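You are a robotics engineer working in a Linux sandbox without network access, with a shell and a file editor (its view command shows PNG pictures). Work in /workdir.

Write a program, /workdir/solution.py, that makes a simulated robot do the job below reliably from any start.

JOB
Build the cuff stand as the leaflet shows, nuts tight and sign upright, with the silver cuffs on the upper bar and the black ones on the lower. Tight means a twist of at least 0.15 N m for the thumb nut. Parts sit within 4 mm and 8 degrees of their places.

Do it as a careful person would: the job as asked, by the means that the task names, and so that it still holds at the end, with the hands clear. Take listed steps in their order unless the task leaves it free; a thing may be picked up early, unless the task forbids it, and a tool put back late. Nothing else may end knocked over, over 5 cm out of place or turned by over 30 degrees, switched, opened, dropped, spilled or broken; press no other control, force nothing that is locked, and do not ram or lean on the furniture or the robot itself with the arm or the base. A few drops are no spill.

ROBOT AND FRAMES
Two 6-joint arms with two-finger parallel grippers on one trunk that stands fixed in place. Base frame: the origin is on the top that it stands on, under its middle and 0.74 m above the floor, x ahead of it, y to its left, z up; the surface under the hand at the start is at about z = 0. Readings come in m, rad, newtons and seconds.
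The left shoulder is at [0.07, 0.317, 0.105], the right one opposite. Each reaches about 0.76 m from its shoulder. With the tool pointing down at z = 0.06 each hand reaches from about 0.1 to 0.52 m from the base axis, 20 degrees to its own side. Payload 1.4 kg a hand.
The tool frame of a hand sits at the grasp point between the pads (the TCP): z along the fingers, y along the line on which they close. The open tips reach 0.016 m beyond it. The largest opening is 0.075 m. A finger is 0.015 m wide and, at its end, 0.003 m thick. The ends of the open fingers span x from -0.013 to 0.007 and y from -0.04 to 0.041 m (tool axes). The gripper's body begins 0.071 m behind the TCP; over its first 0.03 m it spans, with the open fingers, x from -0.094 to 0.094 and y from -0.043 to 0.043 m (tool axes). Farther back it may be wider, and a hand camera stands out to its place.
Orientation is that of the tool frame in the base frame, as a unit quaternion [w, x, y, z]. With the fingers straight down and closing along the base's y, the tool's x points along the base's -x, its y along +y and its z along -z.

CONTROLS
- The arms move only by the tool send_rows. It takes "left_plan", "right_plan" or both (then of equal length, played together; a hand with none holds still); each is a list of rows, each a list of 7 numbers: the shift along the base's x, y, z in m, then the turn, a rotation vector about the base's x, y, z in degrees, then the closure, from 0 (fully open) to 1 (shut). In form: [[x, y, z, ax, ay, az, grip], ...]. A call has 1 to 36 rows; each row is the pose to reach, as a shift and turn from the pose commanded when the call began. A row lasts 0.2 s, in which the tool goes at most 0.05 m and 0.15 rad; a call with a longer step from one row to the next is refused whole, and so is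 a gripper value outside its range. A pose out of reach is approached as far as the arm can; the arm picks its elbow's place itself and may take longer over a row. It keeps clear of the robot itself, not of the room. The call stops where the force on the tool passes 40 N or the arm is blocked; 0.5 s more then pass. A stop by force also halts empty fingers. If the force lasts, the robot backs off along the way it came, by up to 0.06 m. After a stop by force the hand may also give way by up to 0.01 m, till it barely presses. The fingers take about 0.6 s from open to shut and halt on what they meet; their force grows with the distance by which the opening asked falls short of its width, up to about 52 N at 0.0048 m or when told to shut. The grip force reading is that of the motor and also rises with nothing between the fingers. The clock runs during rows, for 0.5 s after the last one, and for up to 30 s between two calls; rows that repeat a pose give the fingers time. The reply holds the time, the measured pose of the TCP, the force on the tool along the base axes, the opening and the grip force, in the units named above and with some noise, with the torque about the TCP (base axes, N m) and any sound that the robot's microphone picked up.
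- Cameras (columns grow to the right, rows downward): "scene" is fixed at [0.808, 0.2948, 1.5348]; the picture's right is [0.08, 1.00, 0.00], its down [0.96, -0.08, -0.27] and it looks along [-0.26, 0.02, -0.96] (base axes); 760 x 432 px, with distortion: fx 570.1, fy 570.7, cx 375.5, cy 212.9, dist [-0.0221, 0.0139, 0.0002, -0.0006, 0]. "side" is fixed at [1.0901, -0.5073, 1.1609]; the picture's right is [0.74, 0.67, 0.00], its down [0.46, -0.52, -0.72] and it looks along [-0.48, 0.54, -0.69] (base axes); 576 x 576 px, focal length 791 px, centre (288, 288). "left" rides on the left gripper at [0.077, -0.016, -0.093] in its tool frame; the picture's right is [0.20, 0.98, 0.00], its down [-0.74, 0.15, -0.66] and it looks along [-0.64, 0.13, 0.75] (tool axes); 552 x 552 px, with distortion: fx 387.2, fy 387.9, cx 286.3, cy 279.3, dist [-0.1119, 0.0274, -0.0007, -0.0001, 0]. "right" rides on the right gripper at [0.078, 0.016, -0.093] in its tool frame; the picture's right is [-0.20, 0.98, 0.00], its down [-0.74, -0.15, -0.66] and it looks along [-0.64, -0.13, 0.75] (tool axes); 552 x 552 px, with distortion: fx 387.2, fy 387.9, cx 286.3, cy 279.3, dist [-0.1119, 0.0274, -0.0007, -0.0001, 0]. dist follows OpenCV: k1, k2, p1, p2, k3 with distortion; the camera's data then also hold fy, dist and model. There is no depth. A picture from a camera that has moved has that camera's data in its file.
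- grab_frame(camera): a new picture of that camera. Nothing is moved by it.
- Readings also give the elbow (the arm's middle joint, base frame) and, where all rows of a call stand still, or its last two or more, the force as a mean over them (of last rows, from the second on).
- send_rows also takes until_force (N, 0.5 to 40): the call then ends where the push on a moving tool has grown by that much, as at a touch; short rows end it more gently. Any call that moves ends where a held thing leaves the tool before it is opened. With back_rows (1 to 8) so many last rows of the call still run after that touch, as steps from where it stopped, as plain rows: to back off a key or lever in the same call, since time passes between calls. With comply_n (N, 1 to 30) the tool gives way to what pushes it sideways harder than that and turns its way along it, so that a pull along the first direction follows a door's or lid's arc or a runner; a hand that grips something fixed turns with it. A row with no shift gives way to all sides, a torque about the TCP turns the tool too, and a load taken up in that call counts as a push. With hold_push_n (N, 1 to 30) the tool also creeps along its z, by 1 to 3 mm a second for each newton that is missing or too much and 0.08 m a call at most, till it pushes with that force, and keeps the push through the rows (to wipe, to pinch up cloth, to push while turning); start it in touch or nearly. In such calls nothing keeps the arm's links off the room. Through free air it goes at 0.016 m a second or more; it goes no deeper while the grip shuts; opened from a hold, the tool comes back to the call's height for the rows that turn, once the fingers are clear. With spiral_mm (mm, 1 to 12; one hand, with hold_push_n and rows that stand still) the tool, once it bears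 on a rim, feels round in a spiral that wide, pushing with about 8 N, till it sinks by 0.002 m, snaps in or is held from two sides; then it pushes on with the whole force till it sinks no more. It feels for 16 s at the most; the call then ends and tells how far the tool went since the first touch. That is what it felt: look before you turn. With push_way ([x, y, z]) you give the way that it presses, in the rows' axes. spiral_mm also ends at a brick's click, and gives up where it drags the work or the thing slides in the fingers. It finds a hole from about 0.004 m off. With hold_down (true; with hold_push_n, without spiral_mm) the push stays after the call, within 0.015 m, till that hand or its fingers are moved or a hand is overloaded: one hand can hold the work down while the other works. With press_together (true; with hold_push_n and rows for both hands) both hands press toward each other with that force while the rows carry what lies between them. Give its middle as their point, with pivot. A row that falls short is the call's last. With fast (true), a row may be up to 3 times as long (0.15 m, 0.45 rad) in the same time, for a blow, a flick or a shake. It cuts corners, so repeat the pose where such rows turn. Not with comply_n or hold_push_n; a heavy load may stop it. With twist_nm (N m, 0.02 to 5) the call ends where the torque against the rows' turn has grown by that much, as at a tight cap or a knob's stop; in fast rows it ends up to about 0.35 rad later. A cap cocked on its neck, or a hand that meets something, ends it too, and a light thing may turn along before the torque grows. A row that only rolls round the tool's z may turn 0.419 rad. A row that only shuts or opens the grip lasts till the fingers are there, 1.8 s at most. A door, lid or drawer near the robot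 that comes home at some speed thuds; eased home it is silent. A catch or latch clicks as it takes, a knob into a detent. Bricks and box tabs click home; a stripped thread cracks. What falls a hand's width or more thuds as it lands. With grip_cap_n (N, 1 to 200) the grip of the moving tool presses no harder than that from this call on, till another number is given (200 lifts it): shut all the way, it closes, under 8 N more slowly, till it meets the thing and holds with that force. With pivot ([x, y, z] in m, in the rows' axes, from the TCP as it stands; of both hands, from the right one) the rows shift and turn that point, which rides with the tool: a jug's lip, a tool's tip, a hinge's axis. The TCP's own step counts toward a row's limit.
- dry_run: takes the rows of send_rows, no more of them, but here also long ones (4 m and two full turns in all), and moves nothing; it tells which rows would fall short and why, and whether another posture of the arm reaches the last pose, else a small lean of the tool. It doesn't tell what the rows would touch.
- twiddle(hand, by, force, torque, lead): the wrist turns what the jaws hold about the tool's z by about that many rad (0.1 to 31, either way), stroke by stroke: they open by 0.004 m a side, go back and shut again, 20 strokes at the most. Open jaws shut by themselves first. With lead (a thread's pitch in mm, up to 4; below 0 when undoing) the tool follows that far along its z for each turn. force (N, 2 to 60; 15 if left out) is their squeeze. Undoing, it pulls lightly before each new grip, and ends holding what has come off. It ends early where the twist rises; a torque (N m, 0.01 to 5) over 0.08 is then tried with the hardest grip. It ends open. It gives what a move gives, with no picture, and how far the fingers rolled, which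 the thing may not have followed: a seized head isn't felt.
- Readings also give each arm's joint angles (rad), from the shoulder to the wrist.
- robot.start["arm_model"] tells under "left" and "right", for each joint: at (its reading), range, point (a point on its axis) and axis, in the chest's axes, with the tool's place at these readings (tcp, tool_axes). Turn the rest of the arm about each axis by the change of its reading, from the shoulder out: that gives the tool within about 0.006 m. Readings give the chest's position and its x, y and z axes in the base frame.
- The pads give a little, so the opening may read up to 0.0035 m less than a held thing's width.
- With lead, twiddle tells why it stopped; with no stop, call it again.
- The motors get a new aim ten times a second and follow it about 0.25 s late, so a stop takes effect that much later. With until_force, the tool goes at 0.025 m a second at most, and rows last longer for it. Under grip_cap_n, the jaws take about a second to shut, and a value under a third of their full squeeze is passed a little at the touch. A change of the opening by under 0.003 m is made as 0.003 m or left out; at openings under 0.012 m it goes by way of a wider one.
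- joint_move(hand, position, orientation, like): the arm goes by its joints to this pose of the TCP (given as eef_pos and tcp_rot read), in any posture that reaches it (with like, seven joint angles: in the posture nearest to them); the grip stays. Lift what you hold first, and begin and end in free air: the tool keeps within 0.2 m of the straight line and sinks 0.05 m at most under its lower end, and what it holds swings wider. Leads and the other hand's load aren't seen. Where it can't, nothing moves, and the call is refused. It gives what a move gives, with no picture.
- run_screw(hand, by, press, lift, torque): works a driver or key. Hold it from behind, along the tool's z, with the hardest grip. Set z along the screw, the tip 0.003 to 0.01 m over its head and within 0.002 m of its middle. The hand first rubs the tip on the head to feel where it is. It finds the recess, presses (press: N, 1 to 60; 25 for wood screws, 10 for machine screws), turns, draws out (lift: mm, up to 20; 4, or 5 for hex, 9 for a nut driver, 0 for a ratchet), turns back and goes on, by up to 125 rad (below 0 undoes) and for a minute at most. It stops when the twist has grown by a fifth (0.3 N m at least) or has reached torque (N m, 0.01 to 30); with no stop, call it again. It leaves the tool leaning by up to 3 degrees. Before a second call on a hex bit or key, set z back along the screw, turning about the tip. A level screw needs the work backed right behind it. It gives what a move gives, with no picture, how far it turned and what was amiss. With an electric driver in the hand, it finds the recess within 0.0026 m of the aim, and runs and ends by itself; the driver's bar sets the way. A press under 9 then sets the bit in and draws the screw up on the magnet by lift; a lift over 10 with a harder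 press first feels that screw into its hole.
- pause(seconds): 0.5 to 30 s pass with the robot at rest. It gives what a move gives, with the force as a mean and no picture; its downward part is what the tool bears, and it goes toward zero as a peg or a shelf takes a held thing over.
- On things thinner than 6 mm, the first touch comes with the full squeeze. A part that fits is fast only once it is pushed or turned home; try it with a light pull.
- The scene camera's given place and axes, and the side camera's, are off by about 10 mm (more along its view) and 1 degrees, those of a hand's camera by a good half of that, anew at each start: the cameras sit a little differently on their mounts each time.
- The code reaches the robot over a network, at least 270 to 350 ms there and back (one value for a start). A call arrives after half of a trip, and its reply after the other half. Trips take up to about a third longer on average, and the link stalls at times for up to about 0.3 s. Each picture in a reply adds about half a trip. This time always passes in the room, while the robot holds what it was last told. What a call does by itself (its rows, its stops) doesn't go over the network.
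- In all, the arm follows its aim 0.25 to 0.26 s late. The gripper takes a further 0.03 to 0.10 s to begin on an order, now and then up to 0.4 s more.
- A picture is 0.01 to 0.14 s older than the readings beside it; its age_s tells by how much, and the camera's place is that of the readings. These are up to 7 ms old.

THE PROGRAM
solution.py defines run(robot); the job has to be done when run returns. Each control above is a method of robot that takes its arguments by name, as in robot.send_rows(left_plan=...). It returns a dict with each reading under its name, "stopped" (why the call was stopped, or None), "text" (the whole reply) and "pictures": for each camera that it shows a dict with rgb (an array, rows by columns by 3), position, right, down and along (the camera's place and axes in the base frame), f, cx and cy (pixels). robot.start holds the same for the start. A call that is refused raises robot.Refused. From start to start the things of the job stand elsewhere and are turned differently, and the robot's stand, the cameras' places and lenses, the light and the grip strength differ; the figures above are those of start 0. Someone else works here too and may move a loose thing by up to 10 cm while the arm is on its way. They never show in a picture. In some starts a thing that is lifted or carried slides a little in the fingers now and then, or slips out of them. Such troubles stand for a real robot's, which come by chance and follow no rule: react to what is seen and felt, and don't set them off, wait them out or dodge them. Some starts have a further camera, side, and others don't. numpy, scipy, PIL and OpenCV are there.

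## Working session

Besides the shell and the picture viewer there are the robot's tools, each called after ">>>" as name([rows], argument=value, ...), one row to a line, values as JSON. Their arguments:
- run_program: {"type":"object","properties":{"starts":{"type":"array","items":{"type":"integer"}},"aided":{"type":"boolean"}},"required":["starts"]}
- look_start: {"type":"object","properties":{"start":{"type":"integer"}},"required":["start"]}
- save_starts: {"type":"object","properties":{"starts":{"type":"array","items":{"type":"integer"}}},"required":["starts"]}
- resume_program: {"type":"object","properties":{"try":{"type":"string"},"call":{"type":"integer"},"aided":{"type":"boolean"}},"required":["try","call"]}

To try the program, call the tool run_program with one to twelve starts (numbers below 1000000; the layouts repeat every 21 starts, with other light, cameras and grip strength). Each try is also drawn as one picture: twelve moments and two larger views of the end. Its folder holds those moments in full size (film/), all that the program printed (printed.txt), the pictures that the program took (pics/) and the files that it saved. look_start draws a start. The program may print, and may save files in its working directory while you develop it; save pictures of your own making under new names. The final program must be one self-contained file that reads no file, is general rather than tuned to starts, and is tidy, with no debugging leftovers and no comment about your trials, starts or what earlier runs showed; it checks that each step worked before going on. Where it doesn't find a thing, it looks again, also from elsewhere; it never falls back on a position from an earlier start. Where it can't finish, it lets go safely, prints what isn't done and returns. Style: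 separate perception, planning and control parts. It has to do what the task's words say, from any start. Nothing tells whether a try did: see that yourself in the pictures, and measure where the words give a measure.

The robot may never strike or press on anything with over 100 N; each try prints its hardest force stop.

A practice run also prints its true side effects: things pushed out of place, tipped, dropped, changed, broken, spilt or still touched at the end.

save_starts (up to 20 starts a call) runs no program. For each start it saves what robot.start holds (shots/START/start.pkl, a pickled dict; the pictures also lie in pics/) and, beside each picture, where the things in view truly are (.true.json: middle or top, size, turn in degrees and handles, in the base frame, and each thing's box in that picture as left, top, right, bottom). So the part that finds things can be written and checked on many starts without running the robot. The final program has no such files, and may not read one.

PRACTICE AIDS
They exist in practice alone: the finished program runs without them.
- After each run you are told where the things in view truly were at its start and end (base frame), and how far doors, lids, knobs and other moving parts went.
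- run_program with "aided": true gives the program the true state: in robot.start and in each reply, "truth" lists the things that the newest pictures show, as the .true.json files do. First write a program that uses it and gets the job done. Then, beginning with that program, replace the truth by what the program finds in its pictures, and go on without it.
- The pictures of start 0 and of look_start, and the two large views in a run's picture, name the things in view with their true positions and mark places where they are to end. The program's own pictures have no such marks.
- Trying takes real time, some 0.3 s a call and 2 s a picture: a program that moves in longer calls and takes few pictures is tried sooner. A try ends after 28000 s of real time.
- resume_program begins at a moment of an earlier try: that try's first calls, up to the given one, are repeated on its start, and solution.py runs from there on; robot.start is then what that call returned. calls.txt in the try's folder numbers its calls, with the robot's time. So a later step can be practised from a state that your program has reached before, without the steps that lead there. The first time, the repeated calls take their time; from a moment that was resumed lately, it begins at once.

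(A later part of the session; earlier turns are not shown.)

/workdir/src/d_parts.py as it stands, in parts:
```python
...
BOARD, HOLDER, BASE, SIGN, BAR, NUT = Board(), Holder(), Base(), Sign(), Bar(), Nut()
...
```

View /workdir/dev/m.png

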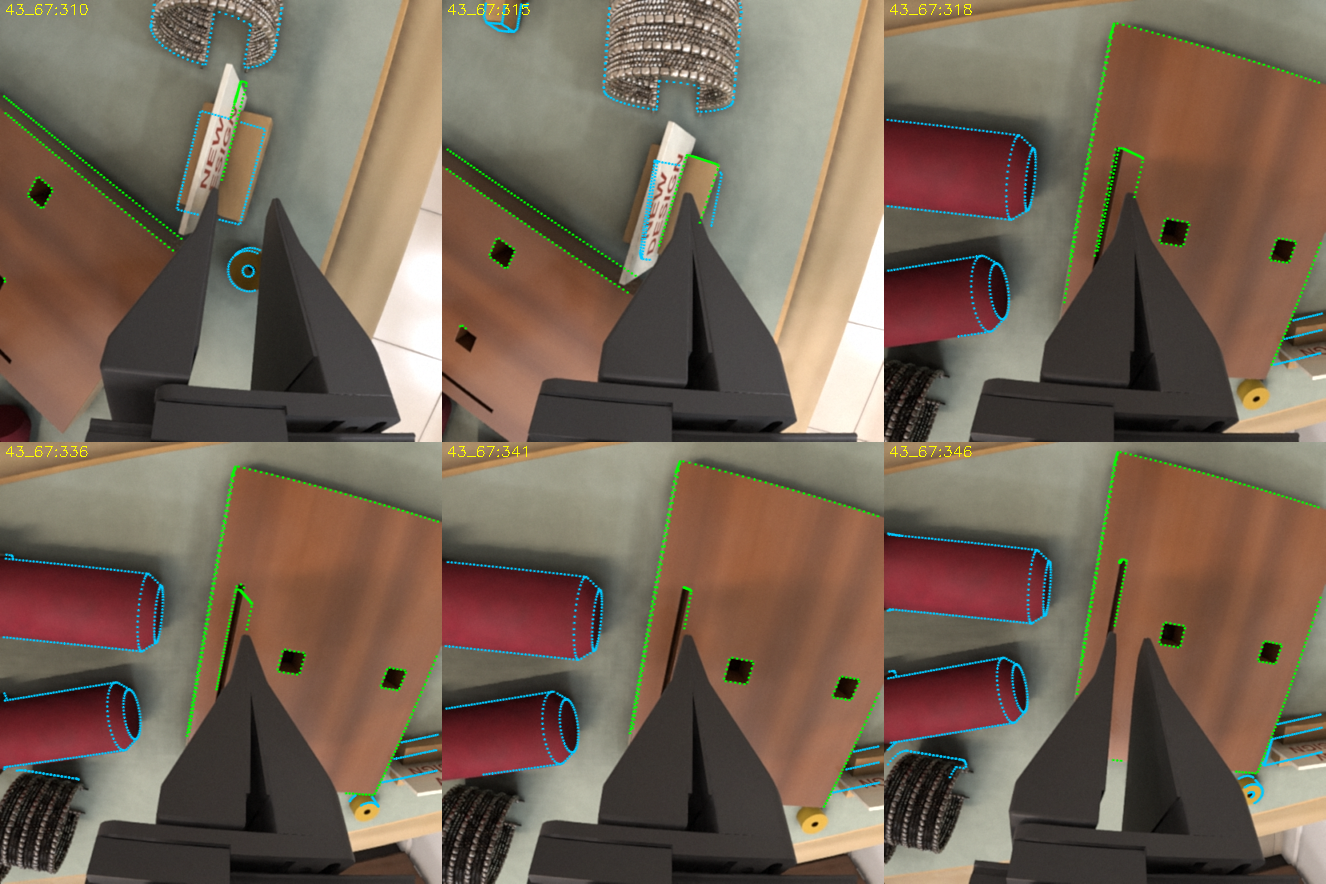

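```bash
cd /workdir
cat src/c_vision.py
```

```text
from d_parts import *  # dev


# ----------------------------------------------------------------------------------------------
# Perception: pictures, and matching a shape's edges to them
# ----------------------------------------------------------------------------------------------

def sample(image, pixels):
    """The image's values at fractional pixels."""
    flat = np.float32(pixels).reshape(-1, 2)
    count = len(flat)
    grid = np.resize(flat, (count // 1000 + 1, 1000, 2))
    values = cv2.remap(image, grid, None, cv2.INTER_LINEAR, borderMode=cv2.BORDER_REPLICATE)
    return values.reshape(-1, *image.shape[2:])[:count].reshape(*np.shape(pixels)[:-1], *image.shape[2:])


class Picture:
    DIRECTIONS, GAMMA = 12, 2.2

    def __init__(self, data):
        self.data, self.rgb = data, np.float32(data['rgb'])
        self.size = np.array(self.rgb.shape[1::-1])
        self.focal = np.array([data['f'], data.get('fy', data['f'])])
        self.centre = np.array([data['cx'], data['cy']])
        self.lens = np.array(data.get('dist', np.zeros(5)), float)
        axes = np.array([data['right'], data['down'], data['along']]).T
        self.given_pose = pose(data['position'], Rotation.from_matrix(axes).as_matrix())
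        smooth = cv2.GaussianBlur(self.rgb, (0, 0), 0.8)
        red, green, blue = np.moveaxis(smooth, 2, 0)
        total = red + green + blue + 60
        self.tones = np.dstack([np.sqrt(total / 100), 3 * (red - green) / total,
                                1.5 * (red + green - 2 * blue) / total])
        self.slopes = [cv2.Scharr(self.tones, -1, 1 - k, k, scale=1 / 32) for k in (0, 1)]
        self.light = cv2.GaussianBlur((self.rgb / 255) ** self.GAMMA, (0, 0), 0.6)
        self.edge_maps = {}

    def beads(self):
        """The picture at half its size, bright where it shows a fine pattern and dark elsewhere."""
        disc = cv2.getStructuringElement(cv2.MORPH_ELLIPSE, (9, 9))
        grey = cv2.GaussianBlur(np.sqrt(self.rgb.mean(2) / 255), (0, 0), 0.6)
        fine = cv2.morphologyEx(grey, cv2.MORPH_CLOSE, disc) - cv2.morphologyEx(grey, cv2.MORPH_OPEN, disc)
        fine = cv2.morphologyEx(cv2.morphologyEx(fine, cv2.MORPH_CLOSE, disc), cv2.MORPH_OPEN, disc)
        return self.shrunk(0.5, np.dstack([150 + 100 * np.clip(fine / 0.05 - 0.6, 0, 1)] * 3))

    def shrunk(self, scale, rgb):
        """A smaller picture of the same camera, made from an image of this one's size."""
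        (f, fy), (cx, cy) = self.focal * scale, (self.centre + 0.5) * scale - 0.5
        rgb = cv2.resize(rgb, None, fx=scale, fy=scale, interpolation=cv2.INTER_AREA)
        return Picture({**self.data, 'rgb': rgb, 'f': f, 'fy': fy, 'cx': cx, 'cy': cy})

    def project(self, points):
        """Pixels of points that are given in the camera's axes."""
        flat = points[..., :2] / np.maximum(points[..., 2:], 1e-3)
        x, y = flat[..., :1], flat[..., 1:]
        k1, k2, p1, p2, k3 = self.lens
        r2 = np.minimum(x * x + y * y, 1.6)
        skew = np.clip(2 * (p1 * y + p2 * x), -0.01, 0.01)
        bent = flat * (1 + r2 * (k1 + r2 * (k2 + r2 * k3)) + skew) + r2 * np.array([p2, p1])
        return bent * self.focal + self.centre

    def rays(self, pixels):
        matrix = np.array([[self.focal[0], 0, self.centre[0]], [0, self.focal[1], self.centre[1]], [0, 0, 1]])
        flat = cv2.undistortPoints(np.reshape(pixels, (-1, 1, 2)).astype(float), matrix, self.lens)[:, 0]
        return np.c_[flat, np.ones(len(flat))]

    def contains(self, pixels, border=4):
        return ((pixels > border) & (pixels < self.size - 1 - border)).all(-1)

    def edge_map(self, reach):
        """For each edge direction, how near (within about reach pixels) a clear edge is: 0 to 1."""
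        if reach not in self.edge_maps:
            if reach == 1:
                maps = self._thin_edges()
            else:
                maps = self.edge_map(reach // 2)
                kernel = cv2.getStructuringElement(cv2.MORPH_ELLIPSE, (reach // 2 * 2 + 1,) * 2)
                maps = [cv2.blur(cv2.dilate(m, kernel), kernel.shape) for m in maps]
            self.edge_maps[reach] = np.array(maps)
        return self.edge_maps[reach]

    def _thin_edges(self):
        gx, gy = self.slopes
        along, across = (gx * gx - gy * gy).sum(2), 2 * (gx * gy).sum(2)
        strength = np.sqrt(np.hypot(along, across))
        angle = np.arctan2(across, along) / 2
        grid, step = np.float32(np.mgrid[:self.size[1], :self.size[0]][::-1]), (np.cos(angle), np.sin(angle))
        beside = [cv2.remap(strength, *(grid + k * np.array(step)), cv2.INTER_LINEAR) for k in (-1, 1)]
        floor = np.median(strength)
        clear = np.maximum(strength - 1.5 * floor, 0)
        clear = clear / (clear + 0.015) * (strength >= np.maximum(*beside))
        maps = [clear * np.maximum(np.cos(2 * (angle - k * np.pi / self.DIRECTIONS)), 0) ** 4
                for k in range(self.DIRECTIONS)]
        return [np.minimum(2 * cv2.GaussianBlur(np.float32(m), (0, 0), 0.9), 1) for m in maps]

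    def edges_across(self, pixels, normals, reach):
        """Offset along each normal to the likeliest edge, and that edge's clearness from 0 to 1."""
        steps = np.arange(-reach - 1, reach + 1.01, 0.5)
        tangents = normals[:, ::-1] * [1, -1]
        line = pixels[:, None] + steps[:, None] * normals[:, None]
        gx, gy = (np.mean([sample(g, line + k * tangents[:, None]) for k in (-1.2, 0, 1.2)], axis=0)
                  for g in self.slopes)
        across = np.linalg.norm(gx * normals[:, :1, None] + gy * normals[:, 1:, None], axis=2)
        along = np.linalg.norm(gx * tangents[:, :1, None] + gy * tangents[:, 1:, None], axis=2)
        before, middle, after = across[:, :-2], across[:, 1:-1], across[:, 2:]
        clear = np.maximum(middle - 1.5 * along[:, 1:-1] - 0.003, 0) * ((middle >= before) & (middle > after))
        clear = clear / (clear + 0.015)
        best = (clear * np.exp(-0.5 * (steps[1:-1] / (0.7 * reach)) ** 2)).argmax(1)
        return self._settle(pixels, normals, tangents, steps[best + 1]), clear[np.arange(len(best)), best]

    def _settle(self, pixels, normals, tangents, offsets):
        """Moves each offset to where the light changes fastest; blur does not shift that place."""
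        steps = np.arange(-2.5, 2.6, 0.5)
        line = pixels[:, None] + (offsets[:, None] + steps)[..., None] * normals[:, None]
        light = np.mean([sample(self.light, line + k * tangents[:, None]) for k in (-1.2, 0, 1.2)], axis=0)
        change = np.linalg.norm(light[:, 2:] - light[:, :-2], axis=2)
        change = np.maximum(change - 0.6 * change[:, 2:-2].max(1, keepdims=True), 0) + 1e-9
        return offsets + change @ steps[1:-1] / change.sum(1)


class Sight:
    """The edge points of a shape that show in a picture when the shape is at T (camera's axes)."""

    def __init__(self, picture, shape, T, screens):
        self.picture = picture
        shown = shape.seen_from(inverse(T)[:3, 3])
        points = carry(T, shape.points[shown])
        keep = (points[:, 2] > 0.02) & picture.contains(picture.project(points))
        for screen, S, margin in screens:
            back = inverse(S)
            keep[keep] = ~screen.blocks(carry(back, points[keep]), back[:3, 3], margin)
        shown = shown[keep]
        self.points, self.tangents = shape.points[shown], shape.tangents[shown]
        self.outward = (shape.left[shown] + shape.right[shown]) / 2
        self.move(T)

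    def move(self, T):
        """Pixels, edge normals and the pixels' change with a small motion of the shape."""
        project = self.picture.project
        points = carry(T, self.points)
        self.pixels = project(points)
        gain = np.stack([(project(points + 1e-5 * axis) - self.pixels) / 1e-5 for axis in T[:3, :3].T], axis=2)
        along = np.einsum('nij,nj->ni', gain, self.tangents)
        self.normals = unit(along[:, ::-1] * [1, -1])
        self.weights = np.linalg.norm(along, axis=1) * points[:, 2] / self.picture.focal[0]
        self.gains = np.concatenate([gain, np.cross(self.points[:, None], gain)], axis=2)

    def doubt(self, covariance):
        """How many pixels the edges may be off."""
        return np.sqrt(np.einsum('nij,jk,nik->n', self.gains, covariance, self.gains).mean())


class Match:
    """A shape's pose in the camera's axes, what the picture tells about it, and how well it fits."""

    def __init__(self, T, information=None, share=0.0, count=0):
        self.T, self.share, self.count = T, share, count
        self.information = np.zeros((6, 6)) if information is None else information


def search_edges(picture, shape, T, covariance, screens, random):
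    """Coarse search: the few poses within the covariance whose edges lie best on the picture's."""
    sight = Sight(picture, shape, T, screens)
    if len(sight.points) < 8 or sight.doubt(covariance) < 1.5:
        return [T]
    pick = random.permutation(len(sight.points))[:160]
    points, normals, weights = sight.points[pick], sight.normals[pick], sight.weights[pick]
    layer = np.round(np.arctan2(normals[:, 1], normals[:, 0]) / np.pi * picture.DIRECTIONS).astype(int)
    layer %= picture.DIRECTIONS
    weights = weights / np.sqrt(np.bincount(layer // 2)[layer // 2])
    root = np.linalg.cholesky(covariance + 1e-14 * np.eye(6))
    doubt = sight.doubt(covariance)

    def scores(draws, reach):
        motions = draws @ root.T
        turned = np.einsum('kij,nj->kni', Rotation.from_rotvec(motions[:, 3:]).as_matrix(), points)
        pixels = picture.project(carry(T, turned + motions[:, None, :3]))
        u, v = np.moveaxis(np.clip(np.round(pixels), 0, picture.size - 1).astype(int), 2, 0)
        hits = np.where(picture.contains(pixels, 0), picture.edge_map(reach)[layer, v, u], 0.2)
        return hits @ weights / weights.sum() - 0.004 * (draws ** 2).sum(1)

    reaches = [r for r in (16, 8, 4, 2, 1) if r <= max(doubt / 1.5, 2)]
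    draws = 1.3 * random.standard_normal((1500, 6))
    flat = sight.gains[pick].reshape(-1, 6) @ root
    for reach in reaches:
        stride = np.linalg.cholesky(np.linalg.inv(np.eye(6) * 3 + flat.T @ flat / len(pick) / (0.5 * reach) ** 2))
        for _ in range(3):
            best = distinct(draws[np.argsort(-scores(draws, reach))], flat[::8], 0.6 * reach, 20)
            draws = np.vstack([best, np.repeat(best, 25, 0) + random.standard_normal((25 * len(best), 6)) @ stride.T])
    best = distinct(draws[np.argsort(-scores(draws, 1))], flat[::8], 2.0, 3)
    return [nudged(T, root @ draw) for draw in best]


def distinct(draws, gains, gap, count):
    """The first draws that differ from one another by gap pixels."""
    places = draws[:400] @ gains.T
    free, chosen = np.ones(len(places), bool), []
    while free.any() and len(chosen) < count:
        chosen.append(free.argmax())
        free &= ((places - places[chosen[-1]]) ** 2).mean(1) > gap ** 2
    return draws[chosen]


def refine_edges(picture, shape, T, expected, covariance, screens):
    """Fine fit of the edges, starting at T and held lightly to the expected pose.

    A seventh unknown lets the shape swell, so that its apparent size does not count for too much."""
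    prior = np.diag(np.r_[np.zeros(6), shape.swell ** -2])
    prior[:6, :6] = np.linalg.inv(covariance + 1e-14 * np.eye(6))
    for step, reach in enumerate((4, 3, 3, 2, 2, 2)):
        if step % 2 == 0:
            sight = Sight(picture, shape, T, screens)
            if len(sight.points) < 8:
                return Match(expected)
        offsets, clear = picture.edges_across(sight.pixels, sight.normals, round(reach * shape.roughness))
        gains = np.einsum('ni,nij->nj', sight.normals, sight.gains)
        gains = np.c_[gains, (gains[:, :3] * sight.outward).sum(1)]
        worth = sight.weights * min(1.0, 25 / sight.weights.sum()) / (0.6 * shape.roughness) ** 2
        motion, pull = np.zeros(7), prior @ np.r_[motion_between(T, expected), 0]
        for _ in range(4):
            weights = worth * clear / (1 + ((offsets - gains @ motion) / (0.3 * reach * shape.roughness)) ** 2) ** 2
            information = (gains.T * weights) @ gains
            motion = np.linalg.solve(information + prior, gains.T @ (weights * offsets) + pull)
        T = nudged(T, motion)
        sight.move(T)
    hits = np.minimum(clear / 0.4, 1) * np.exp(-0.5 * ((offsets - gains @ motion) / shape.roughness) ** 2)
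    shared = information[:6, 6]
    information = information[:6, :6] - np.outer(shared, shared) / (information + prior)[6, 6]
    return Match(T, information, hits @ sight.weights / sight.weights.sum(), len(hits))


def match_edges(picture, shape, expected, covariance, screens=()):
    picture = picture.beads if isinstance(shape, Ring) else picture
    random = np.random.default_rng(0)
    prior = np.linalg.inv(covariance + 1e-14 * np.eye(6))

    def merit(match):
        off = motion_between(expected, match.T)
        return match.share - 0.004 * off @ prior @ off

    starts = search_edges(picture, shape, expected, covariance, screens, random)
    return max((refine_edges(picture, shape, T, expected, covariance, screens) for T in starts), key=merit)
```

```bash
cd /workdir; cat src/d_parts.py
```

```text
from b_arm import *  # dev


# ----------------------------------------------------------------------------------------------
# The parts: their shapes (mm), how they may be held, and where the leaflet puts them
# ----------------------------------------------------------------------------------------------

BOARD_TOP = 0.009
BASE_HEIGHT = 0.026
SLOT_Y, SLOT_DEPTH, SHORT_Y, TALL_Y, HOLE = -63.2, 10, -22.2, 51.95, 14.95
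SHORT_BODY, TALL_BODY, TENON, SPIGOT, STUD = 60, 145, 19, 46, 10
BAR_LENGTH, BAR_WIDTH, NUT_HEIGHT, THREAD, PITCH = 228, 46, 12.2, 6.5, 1
CUFF_LENGTH, CUFF_WIDTH, CUFF_BORE, CUFF_PLACE = 45, 65, 59, 56
CUFF_GAP, CUFF_FACET = 24 * DEG, 26 * DEG  # half of the opening, and each of the twelve flats


def turns(axes, angles):
    """A stack of poses, turned about the axes by the angles."""
    T = np.tile(np.eye(4), (len(angles), 1, 1))
    T[:, :3, :3] = Rotation.from_rotvec(np.asarray(axes) * np.asarray(angles)[:, None]).as_matrix()
    return T


def shifts(x=0.0, y=0.0, z=0.0):
    """A stack of poses, shifted by so many mm."""
    offsets = np.stack(np.broadcast_arrays(x, y, z), axis=-1) * MM
    T = np.tile(np.eye(4), offsets.shape[:-1] + (1, 1))
    T[..., :3, 3] = offsets
    return T


def pinch(random, count, tilt, depths):
    """Tool poses that pinch the origin along y from above, tilted about y by up to so many degrees."""
    depth = random.uniform(*depths, count)
    return (turns(Z, np.pi * random.integers(2, size=count)) @ turns(Y, random.uniform(-tilt, tilt, count) * DEG)
            @ turn(Y, np.pi) @ shifts(x=4.5 - 0.42 * depth, z=-depth))


def dip(tilt, offset):
    """The tool's pose, tilted by so many degrees, with the fingertips' corners offset mm from the origin."""
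    return shift(x=-offset * MM) @ turn(Y, (180 - tilt) * DEG) @ shift(x=-0.007, z=-0.0155)


class Kind:
    """A sort of part. Its z is up once it is fitted."""
    weight = 0.0
    squeeze, pace = 30, 0.7     # how hard it is gripped (N), and at what share of the top speed it is carried
    creep = ((0.15, 0.1, 0.15), (0.1, 0.2, 0.1))  # how it may shift in the fingers between two pictures
    flat = False                # whether the pads hold it by flat faces
    blur = spread(0.15, 0.1)    # the least error of its pose in one picture
    least_share = 0.55          # of its edges that have to be found for it to count as seen
    play = spread(0.5, 2)       # how loosely it sits at its place
    twins = [pose()]            # the turns that leave it the same
    rest = None                 # its pose when it lies on a level top at the origin
    stances = [pose()]          # from there, the poses that look alike from afar
    rolls = []                  # the turns about its x that show only from along it
    askew = []                  # from there, the poses in which it may be let go if the hand cannot lay it level

    def grasps(self, random, count, rough):
        """Tool poses in the part's axes, the width held, and how much each is to be avoided.

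        Rough grasps are good enough for shifting the part, though not for fitting it."""
        raise NotImplementedError

    def lyings(self):
        """The poses in which it may be laid down at the origin, level first, and how much each is to be avoided."""
        poses = [self.rest @ stance for stance in (pose(), *self.askew)]
        return [(shift(z=-carry(T, self.shape.points)[:, 2].min()) @ T, 8 * apart(self.rest, T)[1]) for T in poses]


class Board(Kind):
    shape = Shape([box(840, 340, (-9, 0))], spacing=8)


class Holder(Kind):
    shape = Shape([box(60, 40, (0, 14))])
    rest = pose()


class Base(Kind):
    shape = Shape([box(200, 156, (-26, 0))], rectangle(0, SHORT_Y, HOLE, HOLE, 0) + rectangle(0, TALL_Y, HOLE, HOLE, 0)
                  + rectangle(0, SLOT_Y, 82, 4.2, 0), 3)
    balls = np.array([(x, y, -24, 2) for x in np.linspace(-98, 98, 13) for y in np.linspace(-76, 76, 10)]) * MM
    weight, squeeze = 0.75, 200
    blur = spread(0.1, 0.03)
    rest = shift(z=BASE_HEIGHT)
    stances = [pose(), turn(Z, np.pi)]
    hole_grasps = [(shift(y=(SHORT_Y + TALL_Y) / 2 * MM) @ turn(Z, side) @ dip(tilt, offset), cost)
                   for tilt, offset, cost in ((38, 1, 0), (28, 3, 1), (18, 4.5, 2.5)) for side in (0, np.pi)]
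    hooks = [shift(y=SHORT_Y * MM) @ turn(Z, k * np.pi / 2) @ dip(38, 1) for k in range(4)]


class Sign(Kind):
    shape = Shape([box(80, 3, 45.3, 0.9)])
    balls = np.array([(x, 0, z, 2) for x in np.linspace(-38, 38, 9) for z in (-20.5, -10, 0, 10, 20.5)]) * MM
    twins = [pose(), turn(Z, np.pi)]
    weight, flat = 0.015, True
    play = spread((0.7, 1, 0.3), (3, 0.3, 0.6))

    def grasps(self, random, count, rough):
        x, z = random.uniform(-25, 25, count), random.uniform(3, 14, count)
        G = shifts(x=x, z=z) @ pinch(random, count, 60, (4, 9))
        return G, np.full(count, 3 * MM), (x / 25) ** 2 + 1 + G[:, 2, 2]


class Post(Kind):
    twins = [turn(Z, k * np.pi / 2) for k in range(4)]
    squeeze, flat = 200, True
    play = spread(0.3, 2)

    def __init__(self, body):
        self.body, top = body, body + SPIGOT
        self.shape = Shape([prism(4, [(-TENON, 11.5), (2.85 - TENON, 14.1), (0, 14.1)]), box(20, 20, (0, body), 1.05),
                            prism(4, [(body, 10.05), (top - 5, 10.05), (top, 5.5)]),
                            prism(16, [(top, 5.4), (top + STUD - 0.8, 5.4), (top + STUD, 4)])], spacing=1.2)
        self.balls = np.array([(0, 0, z, 10 if 10 <= z <= body - 10 else 7)
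                               for z in range(7 - TENON, top + STUD, 8)]) * MM
        self.weight = 0.03 + 0.0003 * body
        self.rest = shift(z=0.01) @ turn(Y, np.pi / 2) @ shift(z=-body / 2 * MM)
        self.stances = [pose(), shift(z=(2 * body + SPIGOT + 6) * MM) @ turn(X, np.pi)]

    def grasps(self, random, count, rough):
        z = random.uniform(12, self.body - 7, count)
        G = (shifts(z=z) @ turns(Z, np.pi / 2 * random.integers(4, size=count)) @ turn(Y, np.pi / 2)
             @ pinch(random, count, 50, (6, 11)))
        return G, np.full(count, 20 * MM), ((z - 45) / 30) ** 2


class Bar(Kind):
    shape = Shape([box(34, BAR_WIDTH, BAR_WIDTH, 1.3), prism(48, [(-114, 33), (-106.2, 45), (106.2, 45), (114, 33)], 0)],
                  2 * (rectangle(0, 0, 11.3, 11.3, 23) + rectangle(0, 0, 11.3, 11.3, -23, -1)))
    balls = np.array([(x, 0, 0, 23) for x in np.linspace(-95, 95, 15)]) * MM
    twins = [pose(), turn(Z, np.pi), turn(X, np.pi), turn(Y, np.pi)]
    weight, squeeze = 0.15, 50
    play = spread(0.5, (1, 1, 4))
    rest = shift(z=0.023)
    stances = list(turns(X, np.array([0, -14, 14, -30, 30, 90]) * DEG))

    def grasps(self, random, count, rough):
        on_block = random.random(count) < (0.1 if rough else 0.4)
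        x = random.choice([-1, 1], count) * random.uniform(29, 85 if rough else 40, count)
        x = np.where(on_block, random.uniform(-5, 5, count), x)
        roll = np.where(on_block, np.pi / 2 * random.integers(4, size=count), random.uniform(-np.pi, np.pi, count))
        G = (shifts(x=x) @ turns(X, roll) @ shifts(z=on_block * random.uniform(0, 12, count))
             @ pinch(random, count, 42, (2, 10)))
        return G, np.full(count, BAR_WIDTH * MM), (x / 30) ** 2


class Nut(Kind):
    shape = Shape([prism(24, [(-6.1, 23.7), (6.1, 23.7)])], circle(6.55, 6.1) + circle(6.55, -6.1, -1), 1.5)
    balls = np.array([(6 * np.cos(a), 6 * np.sin(a), 0, 6) for a in np.arange(6) * np.pi / 3]) * MM
    twins = [turn(Z, k * np.pi / 12) @ flip for flip in (pose(), turn(X, np.pi)) for k in range(24)]
    weight = 0.04
    play = spread((0.4, 0.4, 0.8), (1, 1, 0.1))
    rest = shift(z=0.006)
    stances = [pose(), *(shift(z=0.006) @ turns(Z, np.arange(6) * 30 * DEG) @ turn(X, np.pi / 2))]
    askew = list(turns(X, np.array([12, 24]) * DEG))

    def grasps(self, random, count, rough):
        G = (turns(X, np.pi * random.integers(2, size=count)) @ turns(Z, random.uniform(0, np.pi, count))
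             @ shifts(z=random.uniform(1, 3, count)) @ pinch(random, count, 75 if rough else 42, (8, 12)))
        return G, np.full(count, 24 * MM), 0 * G[:, 0, 0]


class Cuff(Kind):
    twins = [pose(), turn(Z, np.pi)]
    weight, squeeze, pace = 0.06, 25, 0.4
    creep = ((0.8, 0.3, 0.8), (1, 1, 1))
    blur, least_share = spread(0.8, 1), 0.42
    play = spread((2, 1.5, 0.7), (4, 2, 2))
    rest = shift(z=CUFF_WIDTH / 2 * np.cos(CUFF_GAP) * MM)
    stances = [*turns(Z, np.array([0, -30, 30, -60, 60, 90]) * DEG),
               *(shift(z=-0.007) @ turn(Y, np.pi / 2) @ turns(X, np.arange(8) * 45 * DEG))]
    rolls = list(turns(X, np.arange(14) * np.pi / 7))
    askew = [*turns(Y, np.array([-10, 10, -90, 90]) * DEG), *turns(X, np.array([-15, 15, -63, 63, -115, 115, -167, 167]) * DEG)]

    def __init__(self):
        self.shape = Ring(CUFF_LENGTH - 1, CUFF_WIDTH, CUFF_BORE, CUFF_GAP)
        self.balls = np.array([(*(x * X + (CUFF_WIDTH + CUFF_BORE) / 4 * way), 1.5)
                               for x in (-21, 0, 21) for way in self.shape.ways]) * MM

    def grasps(self, random, count, rough):
        by_rims = rough & (random.random(count) < 0.3)
        x = random.uniform(-8, 8, count)
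        roll = CUFF_FACET * random.integers(-2, 3, count) + np.pi * rough * random.integers(2, size=count)
        off_flat = rough * random.integers(2, size=count) * random.uniform(-0.5, 0.5, count)
        across = shifts(x=x) @ turns(X, roll + off_flat * CUFF_FACET) @ pinch(random, count, 80, (-2, 6 + 3 * rough))
        rims = (turns(X, random.uniform(-130, 130, count) * DEG) @ shifts(z=(CUFF_WIDTH + CUFF_BORE) / 4)
                @ turn(Z, np.pi / 2) @ pinch(random, count, 30, (-6, 1)))
        return (np.where(by_rims[:, None, None], rims, across), np.where(by_rims, CUFF_LENGTH, CUFF_WIDTH) * MM,
                np.where(by_rims, 2.0, (x / 12) ** 2 + (2 * np.abs(off_flat) if rough else (np.sin(roll) / 0.5) ** 2)))


BOARD, HOLDER, BASE, SIGN, BAR, NUT = Board(), Holder(), Base(), Sign(), Bar(), Nut()
SHORT_POST, TALL_POST, SILVER_CUFF, BLACK_CUFF = Post(SHORT_BODY), Post(TALL_BODY), Cuff(), Cuff()

STOCK = [('base', BASE), ('bar', BAR), ('bar', BAR), ('tall post', TALL_POST), ('short post', SHORT_POST),
         ('black cuff', BLACK_CUFF), ('black cuff', BLACK_CUFF), ('silver cuff', SILVER_CUFF),
         ('silver cuff', SILVER_CUFF), ("sign's holder", HOLDER), ('nut', NUT), ('nut', NUT)]

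Step = namedtuple('Step', 'name kind seat way')


def from_above(travel, y=0.0, z=0.0):
    """A way down onto a place: well over it, just before the parts meet, half on, home."""
    return shifts(y=y, z=z + np.array([travel + 14, travel + 3, travel / 2, 0]))


def onto_stud(body):
    """A nut's way down to the start of the thread, and a first turn on it."""
    way = from_above(STUD - THREAD, z=body + BAR_WIDTH + THREAD + NUT_HEIGHT / 2)
    return np.concatenate([way, way[-1] @ turns(Z, np.array([-20, -40, -60]) * DEG)])


def from_end(side):
    """A cuff's way along a bar: off its end, just before it, half on, at its place, hanging."""
    clear = (BAR_LENGTH + CUFF_LENGTH) / 2
    return shifts(x=side * np.array([clear + 20, clear + 6, clear - 40, CUFF_PLACE, CUFF_PLACE]),
                  z=np.array([0, 0, 0, 0, (BAR_WIDTH - CUFF_BORE) / 2]))


INTO_HOLDER = from_above(9, z=27.5)
LEAFLET = [
    Step('sign', SIGN, 'base', from_above(SLOT_DEPTH, SLOT_Y, 22.5 - SLOT_DEPTH)),
    Step('short post', SHORT_POST, 'base', from_above(TENON, SHORT_Y)),
    Step('tall post', TALL_POST, 'base', from_above(TENON, TALL_Y)),
    Step('lower bar', BAR, 'short post', from_above(SPIGOT + STUD, z=SHORT_BODY + BAR_WIDTH / 2)),
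    Step('upper bar', BAR, 'tall post', from_above(SPIGOT + STUD, z=TALL_BODY + BAR_WIDTH / 2)),
    Step('lower nut', NUT, 'short post', onto_stud(SHORT_BODY)),
    Step('upper nut', NUT, 'tall post', onto_stud(TALL_BODY)),
    Step('first silver cuff', SILVER_CUFF, 'upper bar', from_end(1)),
    Step('second silver cuff', SILVER_CUFF, 'upper bar', from_end(-1)),
    Step('first black cuff', BLACK_CUFF, 'lower bar', from_end(1)),
    Step('second black cuff', BLACK_CUFF, 'lower bar', from_end(-1)),
]
```

```bash
cd /workdir; sed -n 1611,1700p runs/043_start67/log.txt | cut -c1-190 | grep -v -E "fingers|File|^    [a-z(]|\^\^" | head -40; cat dev/drops.py; python3 dev/drops.py 037; python3 dev/drops.py 043;  python3 dev/drops.py 035
```

```text
==== STEP upper nut
direct inf
detour 2.848148926307392
     > 23 rows t 1539.8 trail [-1.2  1.3 -2. ] [-0.  -0.6  1.3 -1.1  0.6 -0.1] F [-8.6, -5.8, -1.5] T [0.09, 0.06, 0.03] w 0.0439 0.0 head pan, tilt: [0.34, 0.918]
    PIC 604
      see base True share 0.94 n 109 off [ 0.9 -1.2 -0.2 -0.2 -0.1 -0.2] sd [0.7 0.7 0.5 0.1 0.1 0.1]
      see nut True share 0.94 n 100 off [ 0.8  0.1  0.6  0.1 -0.  -0. ] sd [1.2 1.  0.6 0.3 0.3 0.3]
     > 4 rows t 1543.5 trail [-2.7  0.5 -0.9] [ 0.  -0.8  1.4 -0.9  0.8  0. ] F [-0.7, -0.1, 2.0] T [0.02, 0.11, -0.02] w 0.0439 0.1 head pan, tilt: [0.34, 0.918]
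     > 2 rows t 1544.7 trail [-0.1  0.4 -1. ] [-0.1 -0.1  0.4 -0.5 -0.1 -0.1] F [-5.6, -2.9, -0.6] T [0.05, 0.02, 0.01] w 0.0439 0.0 head pan, tilt: [0.34, 0.918]
     > 4 rows t 1546.5 trail [-1.2 -0.8 -1.8] [ 0.  -0.   0.5 -0.2 -0.  -0. ] F [-5.8, -3.7, -0.9] T [-0.01, -0.04, -0.04] w 0.0439 0.0 head pan, tilt: [0.34, 0.918]
     > 2 rows t 1548.7 trail [-0.1 -0.  -1.9] [ 0.   0.2  0.2 -0.2  0.  -0. ] F [3.6, 2.9, 2.9] T [-0.01, 0.1, -0.02] w 0.0223 29.5 head pan, tilt: [0.34, 0.918]
     > 5 rows t 1550.5 trail [ 0.7 -1.5 -4.7] [ 0.2  0.1  0.9 -1.  -0.1 -0. ] F [3.7, 2.6, -2.4] T [0.0, -0.02, -0.01] w 0.0223 29.3 head pan, tilt: [0.34, 0.918]
    PIC 610
      see base True share 0.96 n 101 off [-0.  -0.3 -0.6 -0.1  0.3 -0.1] sd [0.6 0.6 0.5 0.1 0.1 0.1]
      see nut True share 0.96 n 62 off [ 0.1 -0.7  0.4  0.5  0.1 -0. ] sd [0.5 0.8 0.8 0.6 1.  1. ]
     > 36 rows t 1560.6 trail [-1.3 -0.8 -1.6] [ 0.2 -1.   1.6 -1.3  0.1  0.4] F [-1.6, 1.6, 0.0] T [-0.06, -0.08, 0.03] w 0.0 0.0 head pan, tilt: [0.34, 0.918] heard: thud stopped in row 36
upper nut: the arm was stopped (stopped in row 36 (left hand): the held thing left the tool; the commanded pose is now the measured one)
Traceback (most recent call last):
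a_geometry.Trouble: the arm was stopped (stopped in row 36 (left hand): the held thing left the tool; the commanded pose is now the measured one)
     > 1 rows t 1561.7 trail [ 1.  -0.5  0.9] [-0.   0.1 -0.2 -0.1 -0.1  0. ] F [2.7, 1.2, 2.3] T [-0.03, 0.07, -0.05] w 0.0 0.1 head pan, tilt: [0.34, 0.918] heard: thud, thud
     > 7 rows t 1564.0 trail [ 0.2  1.1 -0.4] [-0.1 -0.2  0.4 -0.3  0.2  0.3] F [-0.1, 0.6, 0.6] T [0.04, -0.02, -0.01] w 0.0 0.0 head pan, tilt: [0.34, 0.918]
    PIC 614
      find nut 0.17 [0.15 0.7 ] 0
      find nut 0.08 [0.24 0.34] 0
      find nut 0.06 [0.55 0.17] 0
      find nut 0.00 [0.38 0.28] 0
     > 20 rows t 1570.3 trail [ 0.9 -0.8 -0.3] [ 0.2 -0.2  0.4 -0.4  0.   0.3] F [-3.4, -5.5, -2.4] T [0.02, -0.06, -0.01] w 0.0 0.1 head pan, tilt: [0.34, 0.918]
    PIC 617
      see base True share 0.94 n 130 off [-0.6  0.1 -0.4 -0.1  0.1 -0. ] sd [0.8 0.9 0.5 0.2 0.1 0.1]
      find nut 0.22 [0.15 0.74] 0
      find nut 0.06 [0.23 0.34] 0
      find nut 0.13 [0.54 0.74] 0
      find nut 0.05 [0.28 0.49] 0
     > 22 rows t 1577.3 trail [0.2 0.9 0.4] [-0.2 -0.4  0.3 -0.4  0.   0.1] F [-0.7, 0.9, 1.0] T [0.03, -0.03, 0.01] w 0.0 0.1 head pan, tilt: [0.34, 0.918]
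    PIC 620
      see base True share 0.95 n 76 off [-0.3 -0.5 -0.1 -0.1  0.1 -0.1] sd [0.9 0.8 0.4 0.1 0.1 0.1]
      find nut 0.18 [0.16 0.82] 0
      find nut 0.05 [0.3  0.32] 0
      find nut 0.07 [0.63 0.67] 0
      find nut 0.03 [0.35 0.33] 0
"""lists slip-outs: what, in which step, and the truth before/after"""
import sys,glob,pickle,re,numpy as np
for d in sorted(sum((glob.glob('/workdir/runs/%s*'%a) for a in sys.argv[1:]),[])):
    try: L=open(d+'/log.txt').read().split('\n')
    except: continue
    step=''; pic=None
    for i,l in enumerate(L):
        if l.startswith('==== STEP'): step=l[10:]
        if l.startswith('    PIC'): pic=int(l.split()[1])
        if 'left the tool' in l and l.startswith('     >'):
            nxt=[int(x.split()[1]) for x in L[i:] if x.startswith('    PIC')][:3]
            def tr(n):
                try: return pickle.load(open(d+'/v_%03d.pkl'%n,'rb'))['truth']
                except: return []
            a=tr(pic); ch=[]
            for n in nxt:
                b=tr(n); ch=[t for t in b if not any(u['name']==t['name'] and np.abs(np.subtract(u['centre'],t['centre'])).max()<.003 for u in a) and any(u['name']==t['name'] for u in a) and 'leaflet' not in t['name'] and 'boxed' not in t['name']]
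                if ch: break
            was=[u for u in a if any(u['name']==t['name'] for t in ch) and not any(u['name']==t['name'] and np.abs(np.subtract(u['centre'],t['centre'])).max()<.003 for t in b)]
            f=lambda t:'%s %s t%d'%(t['name'][:11],np.round(np.array(t['centre'])*1000).astype(int),t['tilt'])
            print(d[-11:],step,'pic',pic,re.search(r'> (\d+) rows t ([\d.]+)',l).groups(),re.search(r'row \d+',l).group(),'|',*map(f,was),'->',*map(f,ch), 'THUD' if 'thud' in l else '')
037_start45 lower bar pic 192 ('5', '473.8') row 5 | -> 
037_start46 placing the base pic 30 ('7', '110.9') row 6 | stand base [247 471  22] t0 -> stand base [244 470  22] t0 
037_start46 tall post pic 175 ('29', '422.0') row 7 | tall post [268 630  52] t90 -> tall post [290 650  19] t90 THUD
037_start46 lower nut pic 300 ('28', '676.6') row 8 | thumb nut [353 656  46] t0 -> thumb nut [365 587  15] t0 THUD
037_start49 upper bar pic 213 ('35', '464.9') row 9 | velvet bar [173 137  66] t0 -> velvet bar [267 -44  30] t10 
037_start53 upper bar pic 183 ('21', '382.5') row 9 | velvet bar [196 141  65] t0 -> velvet bar [357 -23  32] t5 THUD
037_start53 second silver cuff pic 512 ('31', '1147.9') row 24 | silver cuff [422 785  73] t0 -> silver cuff [378 311  39] t167 THUD
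037_start56 upper nut pic 431 ('3', '1116.7') row 3 | velvet bar [371 431 203] t2 tall post [374 433 126] t2 thumb nut [370 431 232] t2 -> velvet bar [377 435 203] t0 tall post [377 436 126] t0 thumb nut [377 436 232] t0 
043_start67 upper nut pic 610 ('36', '1560.6') row 36 | thumb nut [436 486  48] t0 -> thumb nut [ 545  317 -729] t90 THUD
035_start24 tall post pic 160 ('5', '378.6') row 5 | -> 
035_start34 tall post pic 125 ('4', '307.0') row 4 | tall post [341 597  54] t91 -> tall post [340 596  19] t90 
```

```bash
cd /workdir; cat src/g_control.py; cat dev/drv.py
```

```text
from f_planning import *  # dev
VERBOSE = True  # dev


# ----------------------------------------------------------------------------------------------
# Control: rows for the left hand. Postures and poses are the true ones, as the belief has them
# ----------------------------------------------------------------------------------------------

def read_pose(reply, side='left'):
    return pose(reply[f'{side}_eef_pos'], Rotation.from_quat(np.roll(reply[f'{side}_tcp_rot'], -1)).as_matrix())


class Hand:
    ROW_SHIFT, ROW_TURN, MOST_ROWS = 0.045, 0.14, 36
    SOFTNESS = 1 / np.array([300, 300, 300, 13, 13, 13])

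    def __init__(self, robot, belief):
        self.robot, self.belief, self.arm = robot, belief, belief.arm
        self._read(robot.start)
        self._take_measured_pose()
        self.asked_opening, self.squeeze = belief.opening, 200

    def _read(self, reply):
        self.reply = reply
        self.belief.arrive(self.arm.backward(read_pose(reply)))
        self.belief.opening = reply['left_width']

    def _take_measured_pose(self):
        self.aim, self.target, self.trim = read_pose(self.reply), self.belief.posture, np.zeros(6)

    @property
    def T(self):
        return self.belief.where(self.belief.hand)

    @property
    def wanted(self):
        """The pose that the tool was last sent to."""
        return self.belief.stand @ self.arm.forward(self.belief.true_postures(self.target))

    @property
    def posture(self):
        return self.belief.true_postures(self.belief.posture)

    def posture_for(self, T):
        return self.arm.backward(inverse(self.belief.stand) @ T)

    def play(self, readings, opening=None, push=0.0, midway=False):
        """One row for each posture, given as the joints are to read it. The fingers move first, or midway."""
        openings = np.full(len(readings), self.asked_opening)
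        if opening not in (None, self.asked_opening):
            if not midway:
                readings, openings = [self.target, *readings], np.r_[opening, openings]
            openings[max(len(readings) // 2 - 1, 0) * midway:] = self.asked_opening = opening
        readings, closures = np.array(readings), np.clip(1 - openings / FULL_OPENING, 0, 1)
        load = self.belief.load - push / 9.81
        sag = self.SOFTNESS * (self.arm.weight_torques(readings, load) - self.arm.weight_torques(readings, 0))
        aims = self.arm.forward(readings + self.trim - sag)
        for first in range(0, len(aims), self.MOST_ROWS):
            part = slice(first, first + self.MOST_ROWS)
            rows = [[*(T[:3, 3] - self.aim[:3, 3]), *rotation_vector(T[:3, :3] @ self.aim[:3, :3].T) / DEG, closure]
                    for T, closure in zip(aims[part], closures[part])]
            try:
                reply = self.robot.send_rows(left_plan=np.array(rows).tolist(), grip_cap_n=self.squeeze)
            except self.robot.Refused as refusal:
                raise Trouble(f'a move was refused ({refusal})') from None
            self._read(reply)
            if VERBOSE: print('     >', len(rows), 'rows t', reply['time'], 'trail', np.round(motion_between(self.arm.forward(readings[part][-1]), read_pose(reply))[:3] @ read_pose(reply)[:3, :3].T * 1000, 1), np.round((self.belief.posture - readings[part][-1]) / DEG, 1), 'F', reply['left_contact_force'], 'T', reply['left_torque'], 'w', reply['left_width'], reply['left_grip_force'], *[l for l in reply['text'].split('\n') if not l.startswith(('left_', 'right_', 'chest', 'time', 'left joints allow'))])  # dev
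            self.aim, self.target = aims[part][-1], readings[part][-1]
            if reply['stopped'] or 'as far as the arm can' in reply['text']:
                self._take_measured_pose()
                raise Trouble(f"the arm was stopped ({reply['stopped'] or 'out of reach'})")

    def paced(self, corners, pace):
        """Rows that lead through these postures, starting and ending gently."""
        fine = np.vstack([corners[0], *(np.linspace(a, b, int(np.abs(b - a).max() / 0.01) + 2)[1:]
                                        for a, b in zip(corners, corners[1:]))])
        tools = self.arm.forward(fine)
        moved = np.linalg.norm(np.diff(tools[:, :3, 3], axis=0), axis=1)
        turned = np.linalg.norm(np.diff(tools[:, :3, :3], axis=0), axis=(1, 2)) / np.sqrt(2)
        way = np.r_[0, np.cumsum(np.maximum(moved / self.ROW_SHIFT, turned / self.ROW_TURN) / pace + 1e-9)]
        count = int(way[-1] + 2.7)
        speeds = np.minimum(np.minimum(np.arange(count), np.arange(count)[::-1]) * 0.4 + 0.4, 1)
        marks = np.cumsum(speeds) / speeds.sum() * way[-1]
        return np.stack([np.interp(marks, way, joint) for joint in fine.T], axis=1)

    def follow(self, postures, pace=0.95, opening=None):
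        """Moves straight in the joints' space from posture to posture, slowing down at each."""
        corners = [self.target, *self.belief.readings_for(np.array(postures))]
        self.play(np.vstack([self.paced(pair, pace) for pair in zip(corners, corners[1:])]), opening, midway=True)

    def line(self, *poses, pace=0.3, opening=None, push=0.0):
        """Moves the tool along straight lines through the poses."""
        steps = [blend(A, B, share) for A, B in zip((self.wanted, *poses), poses) for share in np.linspace(0, 1, 7)[1:]]
        postures = self.posture_for(np.array(steps))
        if np.isnan(postures).any():
            raise Trouble('a pose is out of reach')
        self.play(self.paced([self.target, *self.belief.readings_for(postures)], pace), opening, push)

    def learn_trim(self, share=0.6):
        """In free air: from now on, lead the soft joints by a share of what they trail."""
        self.trim = np.clip(self.trim + share * (self.target - self.belief.posture), -0.05, 0.05)

    def settle(self, T, within=0.9 * MM, tries=3):
        """Brings the tool to the pose in free air."""
        self.line(T)
        for _ in range(tries):
            distance, angle = apart(self.T, T)
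            if distance < within and angle < within / 0.08:
                break
            self.learn_trim(0.7)
            self.line(T)

    def grip(self, opening, squeeze=200):
        self.squeeze = squeeze
        self.play([self.target], opening)
"""dev only: runs the job with checkpoints, overlays and a judge"""
import os; os.environ['OMP_NUM_THREADS']=os.environ['OPENBLAS_NUM_THREADS']='1'
from aid import *
from i_job import *
import glob,traceback,i_job,io
cv2.setNumThreads(1)
class Counter:
    def __init__(s,robot,n=0): s.r=robot; s.n=n; s.start=robot.start; s.Refused=robot.Refused; s.truth=[]; s.time=robot.start.get('time',0)
    def __getattr__(s,name):
        def f(**k):
            s.n+=1; out=getattr(s.r,name)(**k); s.last=name; s.time=out.get('time',s.time)
            if out.get('truth'): s.truth=out['truth']
            return out
        return f
NAMES={v:k for k,v in KINDS.items()}
class Pk(pickle.Pickler):
    def persistent_id(s,o):
        if isinstance(o,Counter): return 'robot'
        if isinstance(o,Kind): return NAMES[o]
        if isinstance(o,(Picture,Shape)): return 'none'
class Un(pickle.Unpickler):
    def persistent_load(s,k): return s.robot if k=='robot' else KINDS.get(k)
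def save(job,robot,tag,done):
    job.hand.play([job.hand.target]); h=job.hand; pools,job.planner.pools=job.planner.pools,{}
    h.reply={k:v for k,v in h.reply.items() if k not in('pictures','truth')}
    f=io.BytesIO(); Pk(f).dump(job); job.planner.pools=pools
    pickle.dump(dict(tag=tag,n=robot.n,time=h.reply['time'],pos=h.reply['left_eef_pos'],done=done,job=f.getvalue()),open('cp_%04d.pkl'%robot.n,'wb'))
    print('== CHECKPOINT',tag,'call',robot.n,'t',h.reply['time'],'cpu %.0f'%time.process_time(),flush=True)
def unpack(st,robot=None):
    u=Un(io.BytesIO(st['job'])); u.robot=robot; return u.load()
def load(raw):
    t=raw.start['time']
    for f in sorted(glob.glob('/workdir/runs/*_start%d/cp_*.pkl'%start_no()))[::-1]:
        st=pickle.load(open(f,'rb'))
        if abs(st['time']-t)<3 and np.abs(np.subtract(st['pos'],raw.start['left_eef_pos'])).max()<.004: break
    else: raise SystemExit('no checkpoint for t=%s'%t)
    print('resumed',f,st['tag']); robot=Counter(raw,st['n']); return robot,unpack(st,robot),st['done']
def start_no(): return int(os.getcwd().split('start')[-1].split('_')[0])
def overlays(job,robot):
    b=job.belief; snap=Eyes.snap; see=Eyes.see; cur={}
    def snap2(s):
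        snap(s); cur.update(n=robot.n,items={}); print('    PIC',robot.n)
    def see2(s,body,*a,**k):
        r=see(s,body,*a,**k); cur['items'][body]=r
        rec=[(x.name,NAMES[x.kind],b.between(b.camera,x).T,cur['items'].get(x)) for x in b.things()]
        pickle.dump(dict(things=rec,opening=b.opening,camera=b.camera.T,world=b.where(b.camera),truth=robot.truth),open('v_%03d.pkl'%cur['n'],'wb')); return r
    Eyes.snap=snap2; Eyes.see=see2
def survey_errors(job):
    from p1 import layout
    L=layout(start_no()%21); b=job.belief; out=[]
    for x in b.things():
        c=[T for k,T in L if KINDS[k] is x.kind]
        if not c: continue
        W=b.where(x); T=min(c,key=lambda T:apart(T,W)[0]); a=min(apart(T@t,W)[1] for t in x.kind.twins)/DEG
        out.append('%s %s %.0f'%(NAMES[x.kind],np.round((W-T)[:3,3]*1000).astype(int),a))
    print('SURVEY',' | '.join(out))
def judge(things):
    """errors of the parts against the base, from a truth list: (verdict, text)"""
    by=lambda n:[t for t in things if t['name']==n]
    if not by('stand base'): return False,'no base in view'
    B=by('stand base')[0]; T=pose(B['centre'])@turn(Z,B['yaw']*DEG)@shift(z=.013); loc=lambda t:carry(inverse(T),t['centre'])*1000
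    if by('cream sign') and loc(by('cream sign')[0])[1]>0: T=T@turn(Z,np.pi)
    yaw=lambda t:wrap(t['yaw']-B['yaw'],180)
    lo,hi=SHORT_BODY+23,TALL_BODY+23
    want=[('sign','cream sign',(0,SLOT_Y,13)),('lbar','velvet bar',(0,SHORT_Y,lo)),('ubar','velvet bar',(0,TALL_Y,hi)),('lnut','thumb nut',(0,SHORT_Y,lo+29.1)),('unut','thumb nut',(0,TALL_Y,hi+29.1))]
    want+=[(k,n,(s*56,y,z-5)) for k,n,y,z in(('S','silver cuff',TALL_Y,hi),('B','black polish cuff',SHORT_Y,lo)) for s in(1,-1)]
    ok,txt=True,[]
    for k,n,p in want:
        if not by(n): txt.append(k+'?'); continue
        t=min(by(n),key=lambda t:np.linalg.norm(loc(t)-p)); d=loc(t)-p; e=np.linalg.norm(d); y=0 if 'nut' in k else yaw(t); ti=min(t['tilt']%180,180-t['tilt']%180) if k not in 'SB' else t['tilt']
        if e>30 and len(by(n))<2 and k!='sign': txt.append(k+'?'); continue
        bad=e>4 or abs(y)>8 or ti>8; ok&=not bad
        txt.append('%s%s(%.1f %.1f %.1f|%.0f %.0f)'%('!' if bad else '',k,*d,y,ti))
    return ok,' '.join(txt)
def main(raw,last=None):
    out=sys.stdout; sys.stdout=open('log.txt','w',buffering=1)
    if raw.start.get('time',0)>1: robot,job,done=load(raw)
    else: robot=Counter(raw); job=Job(robot); done=[]
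    overlays(job,robot); res='DONE'
    try:
        for name,f in job.steps():
            if name in done: continue
            print('==== STEP',name,flush=True)
            if not job.attempt(name,f): res='FAILED at '+name; break
            if name=='finding the parts': survey_errors(job)
            done.append(name); save(job,robot,name,done)
            if name==last: break
        if not last: job.attempt('withdrawing',job.withdraw)
    except Exception: traceback.print_exc(file=sys.stdout); res='CRASH '+traceback.format_exc()[-200:]
    robot.grab_frame(camera='scene'); pickle.dump(robot.truth,open('end.pkl','wb')); v=judge(robot.truth) if robot.truth and not last else ('','')
    n=sum(l.startswith('a_geometry.Trouble') for l in open('log.txt'))
    print('END',res,*v); print(res,'troubles',n,v[0],file=out)
```

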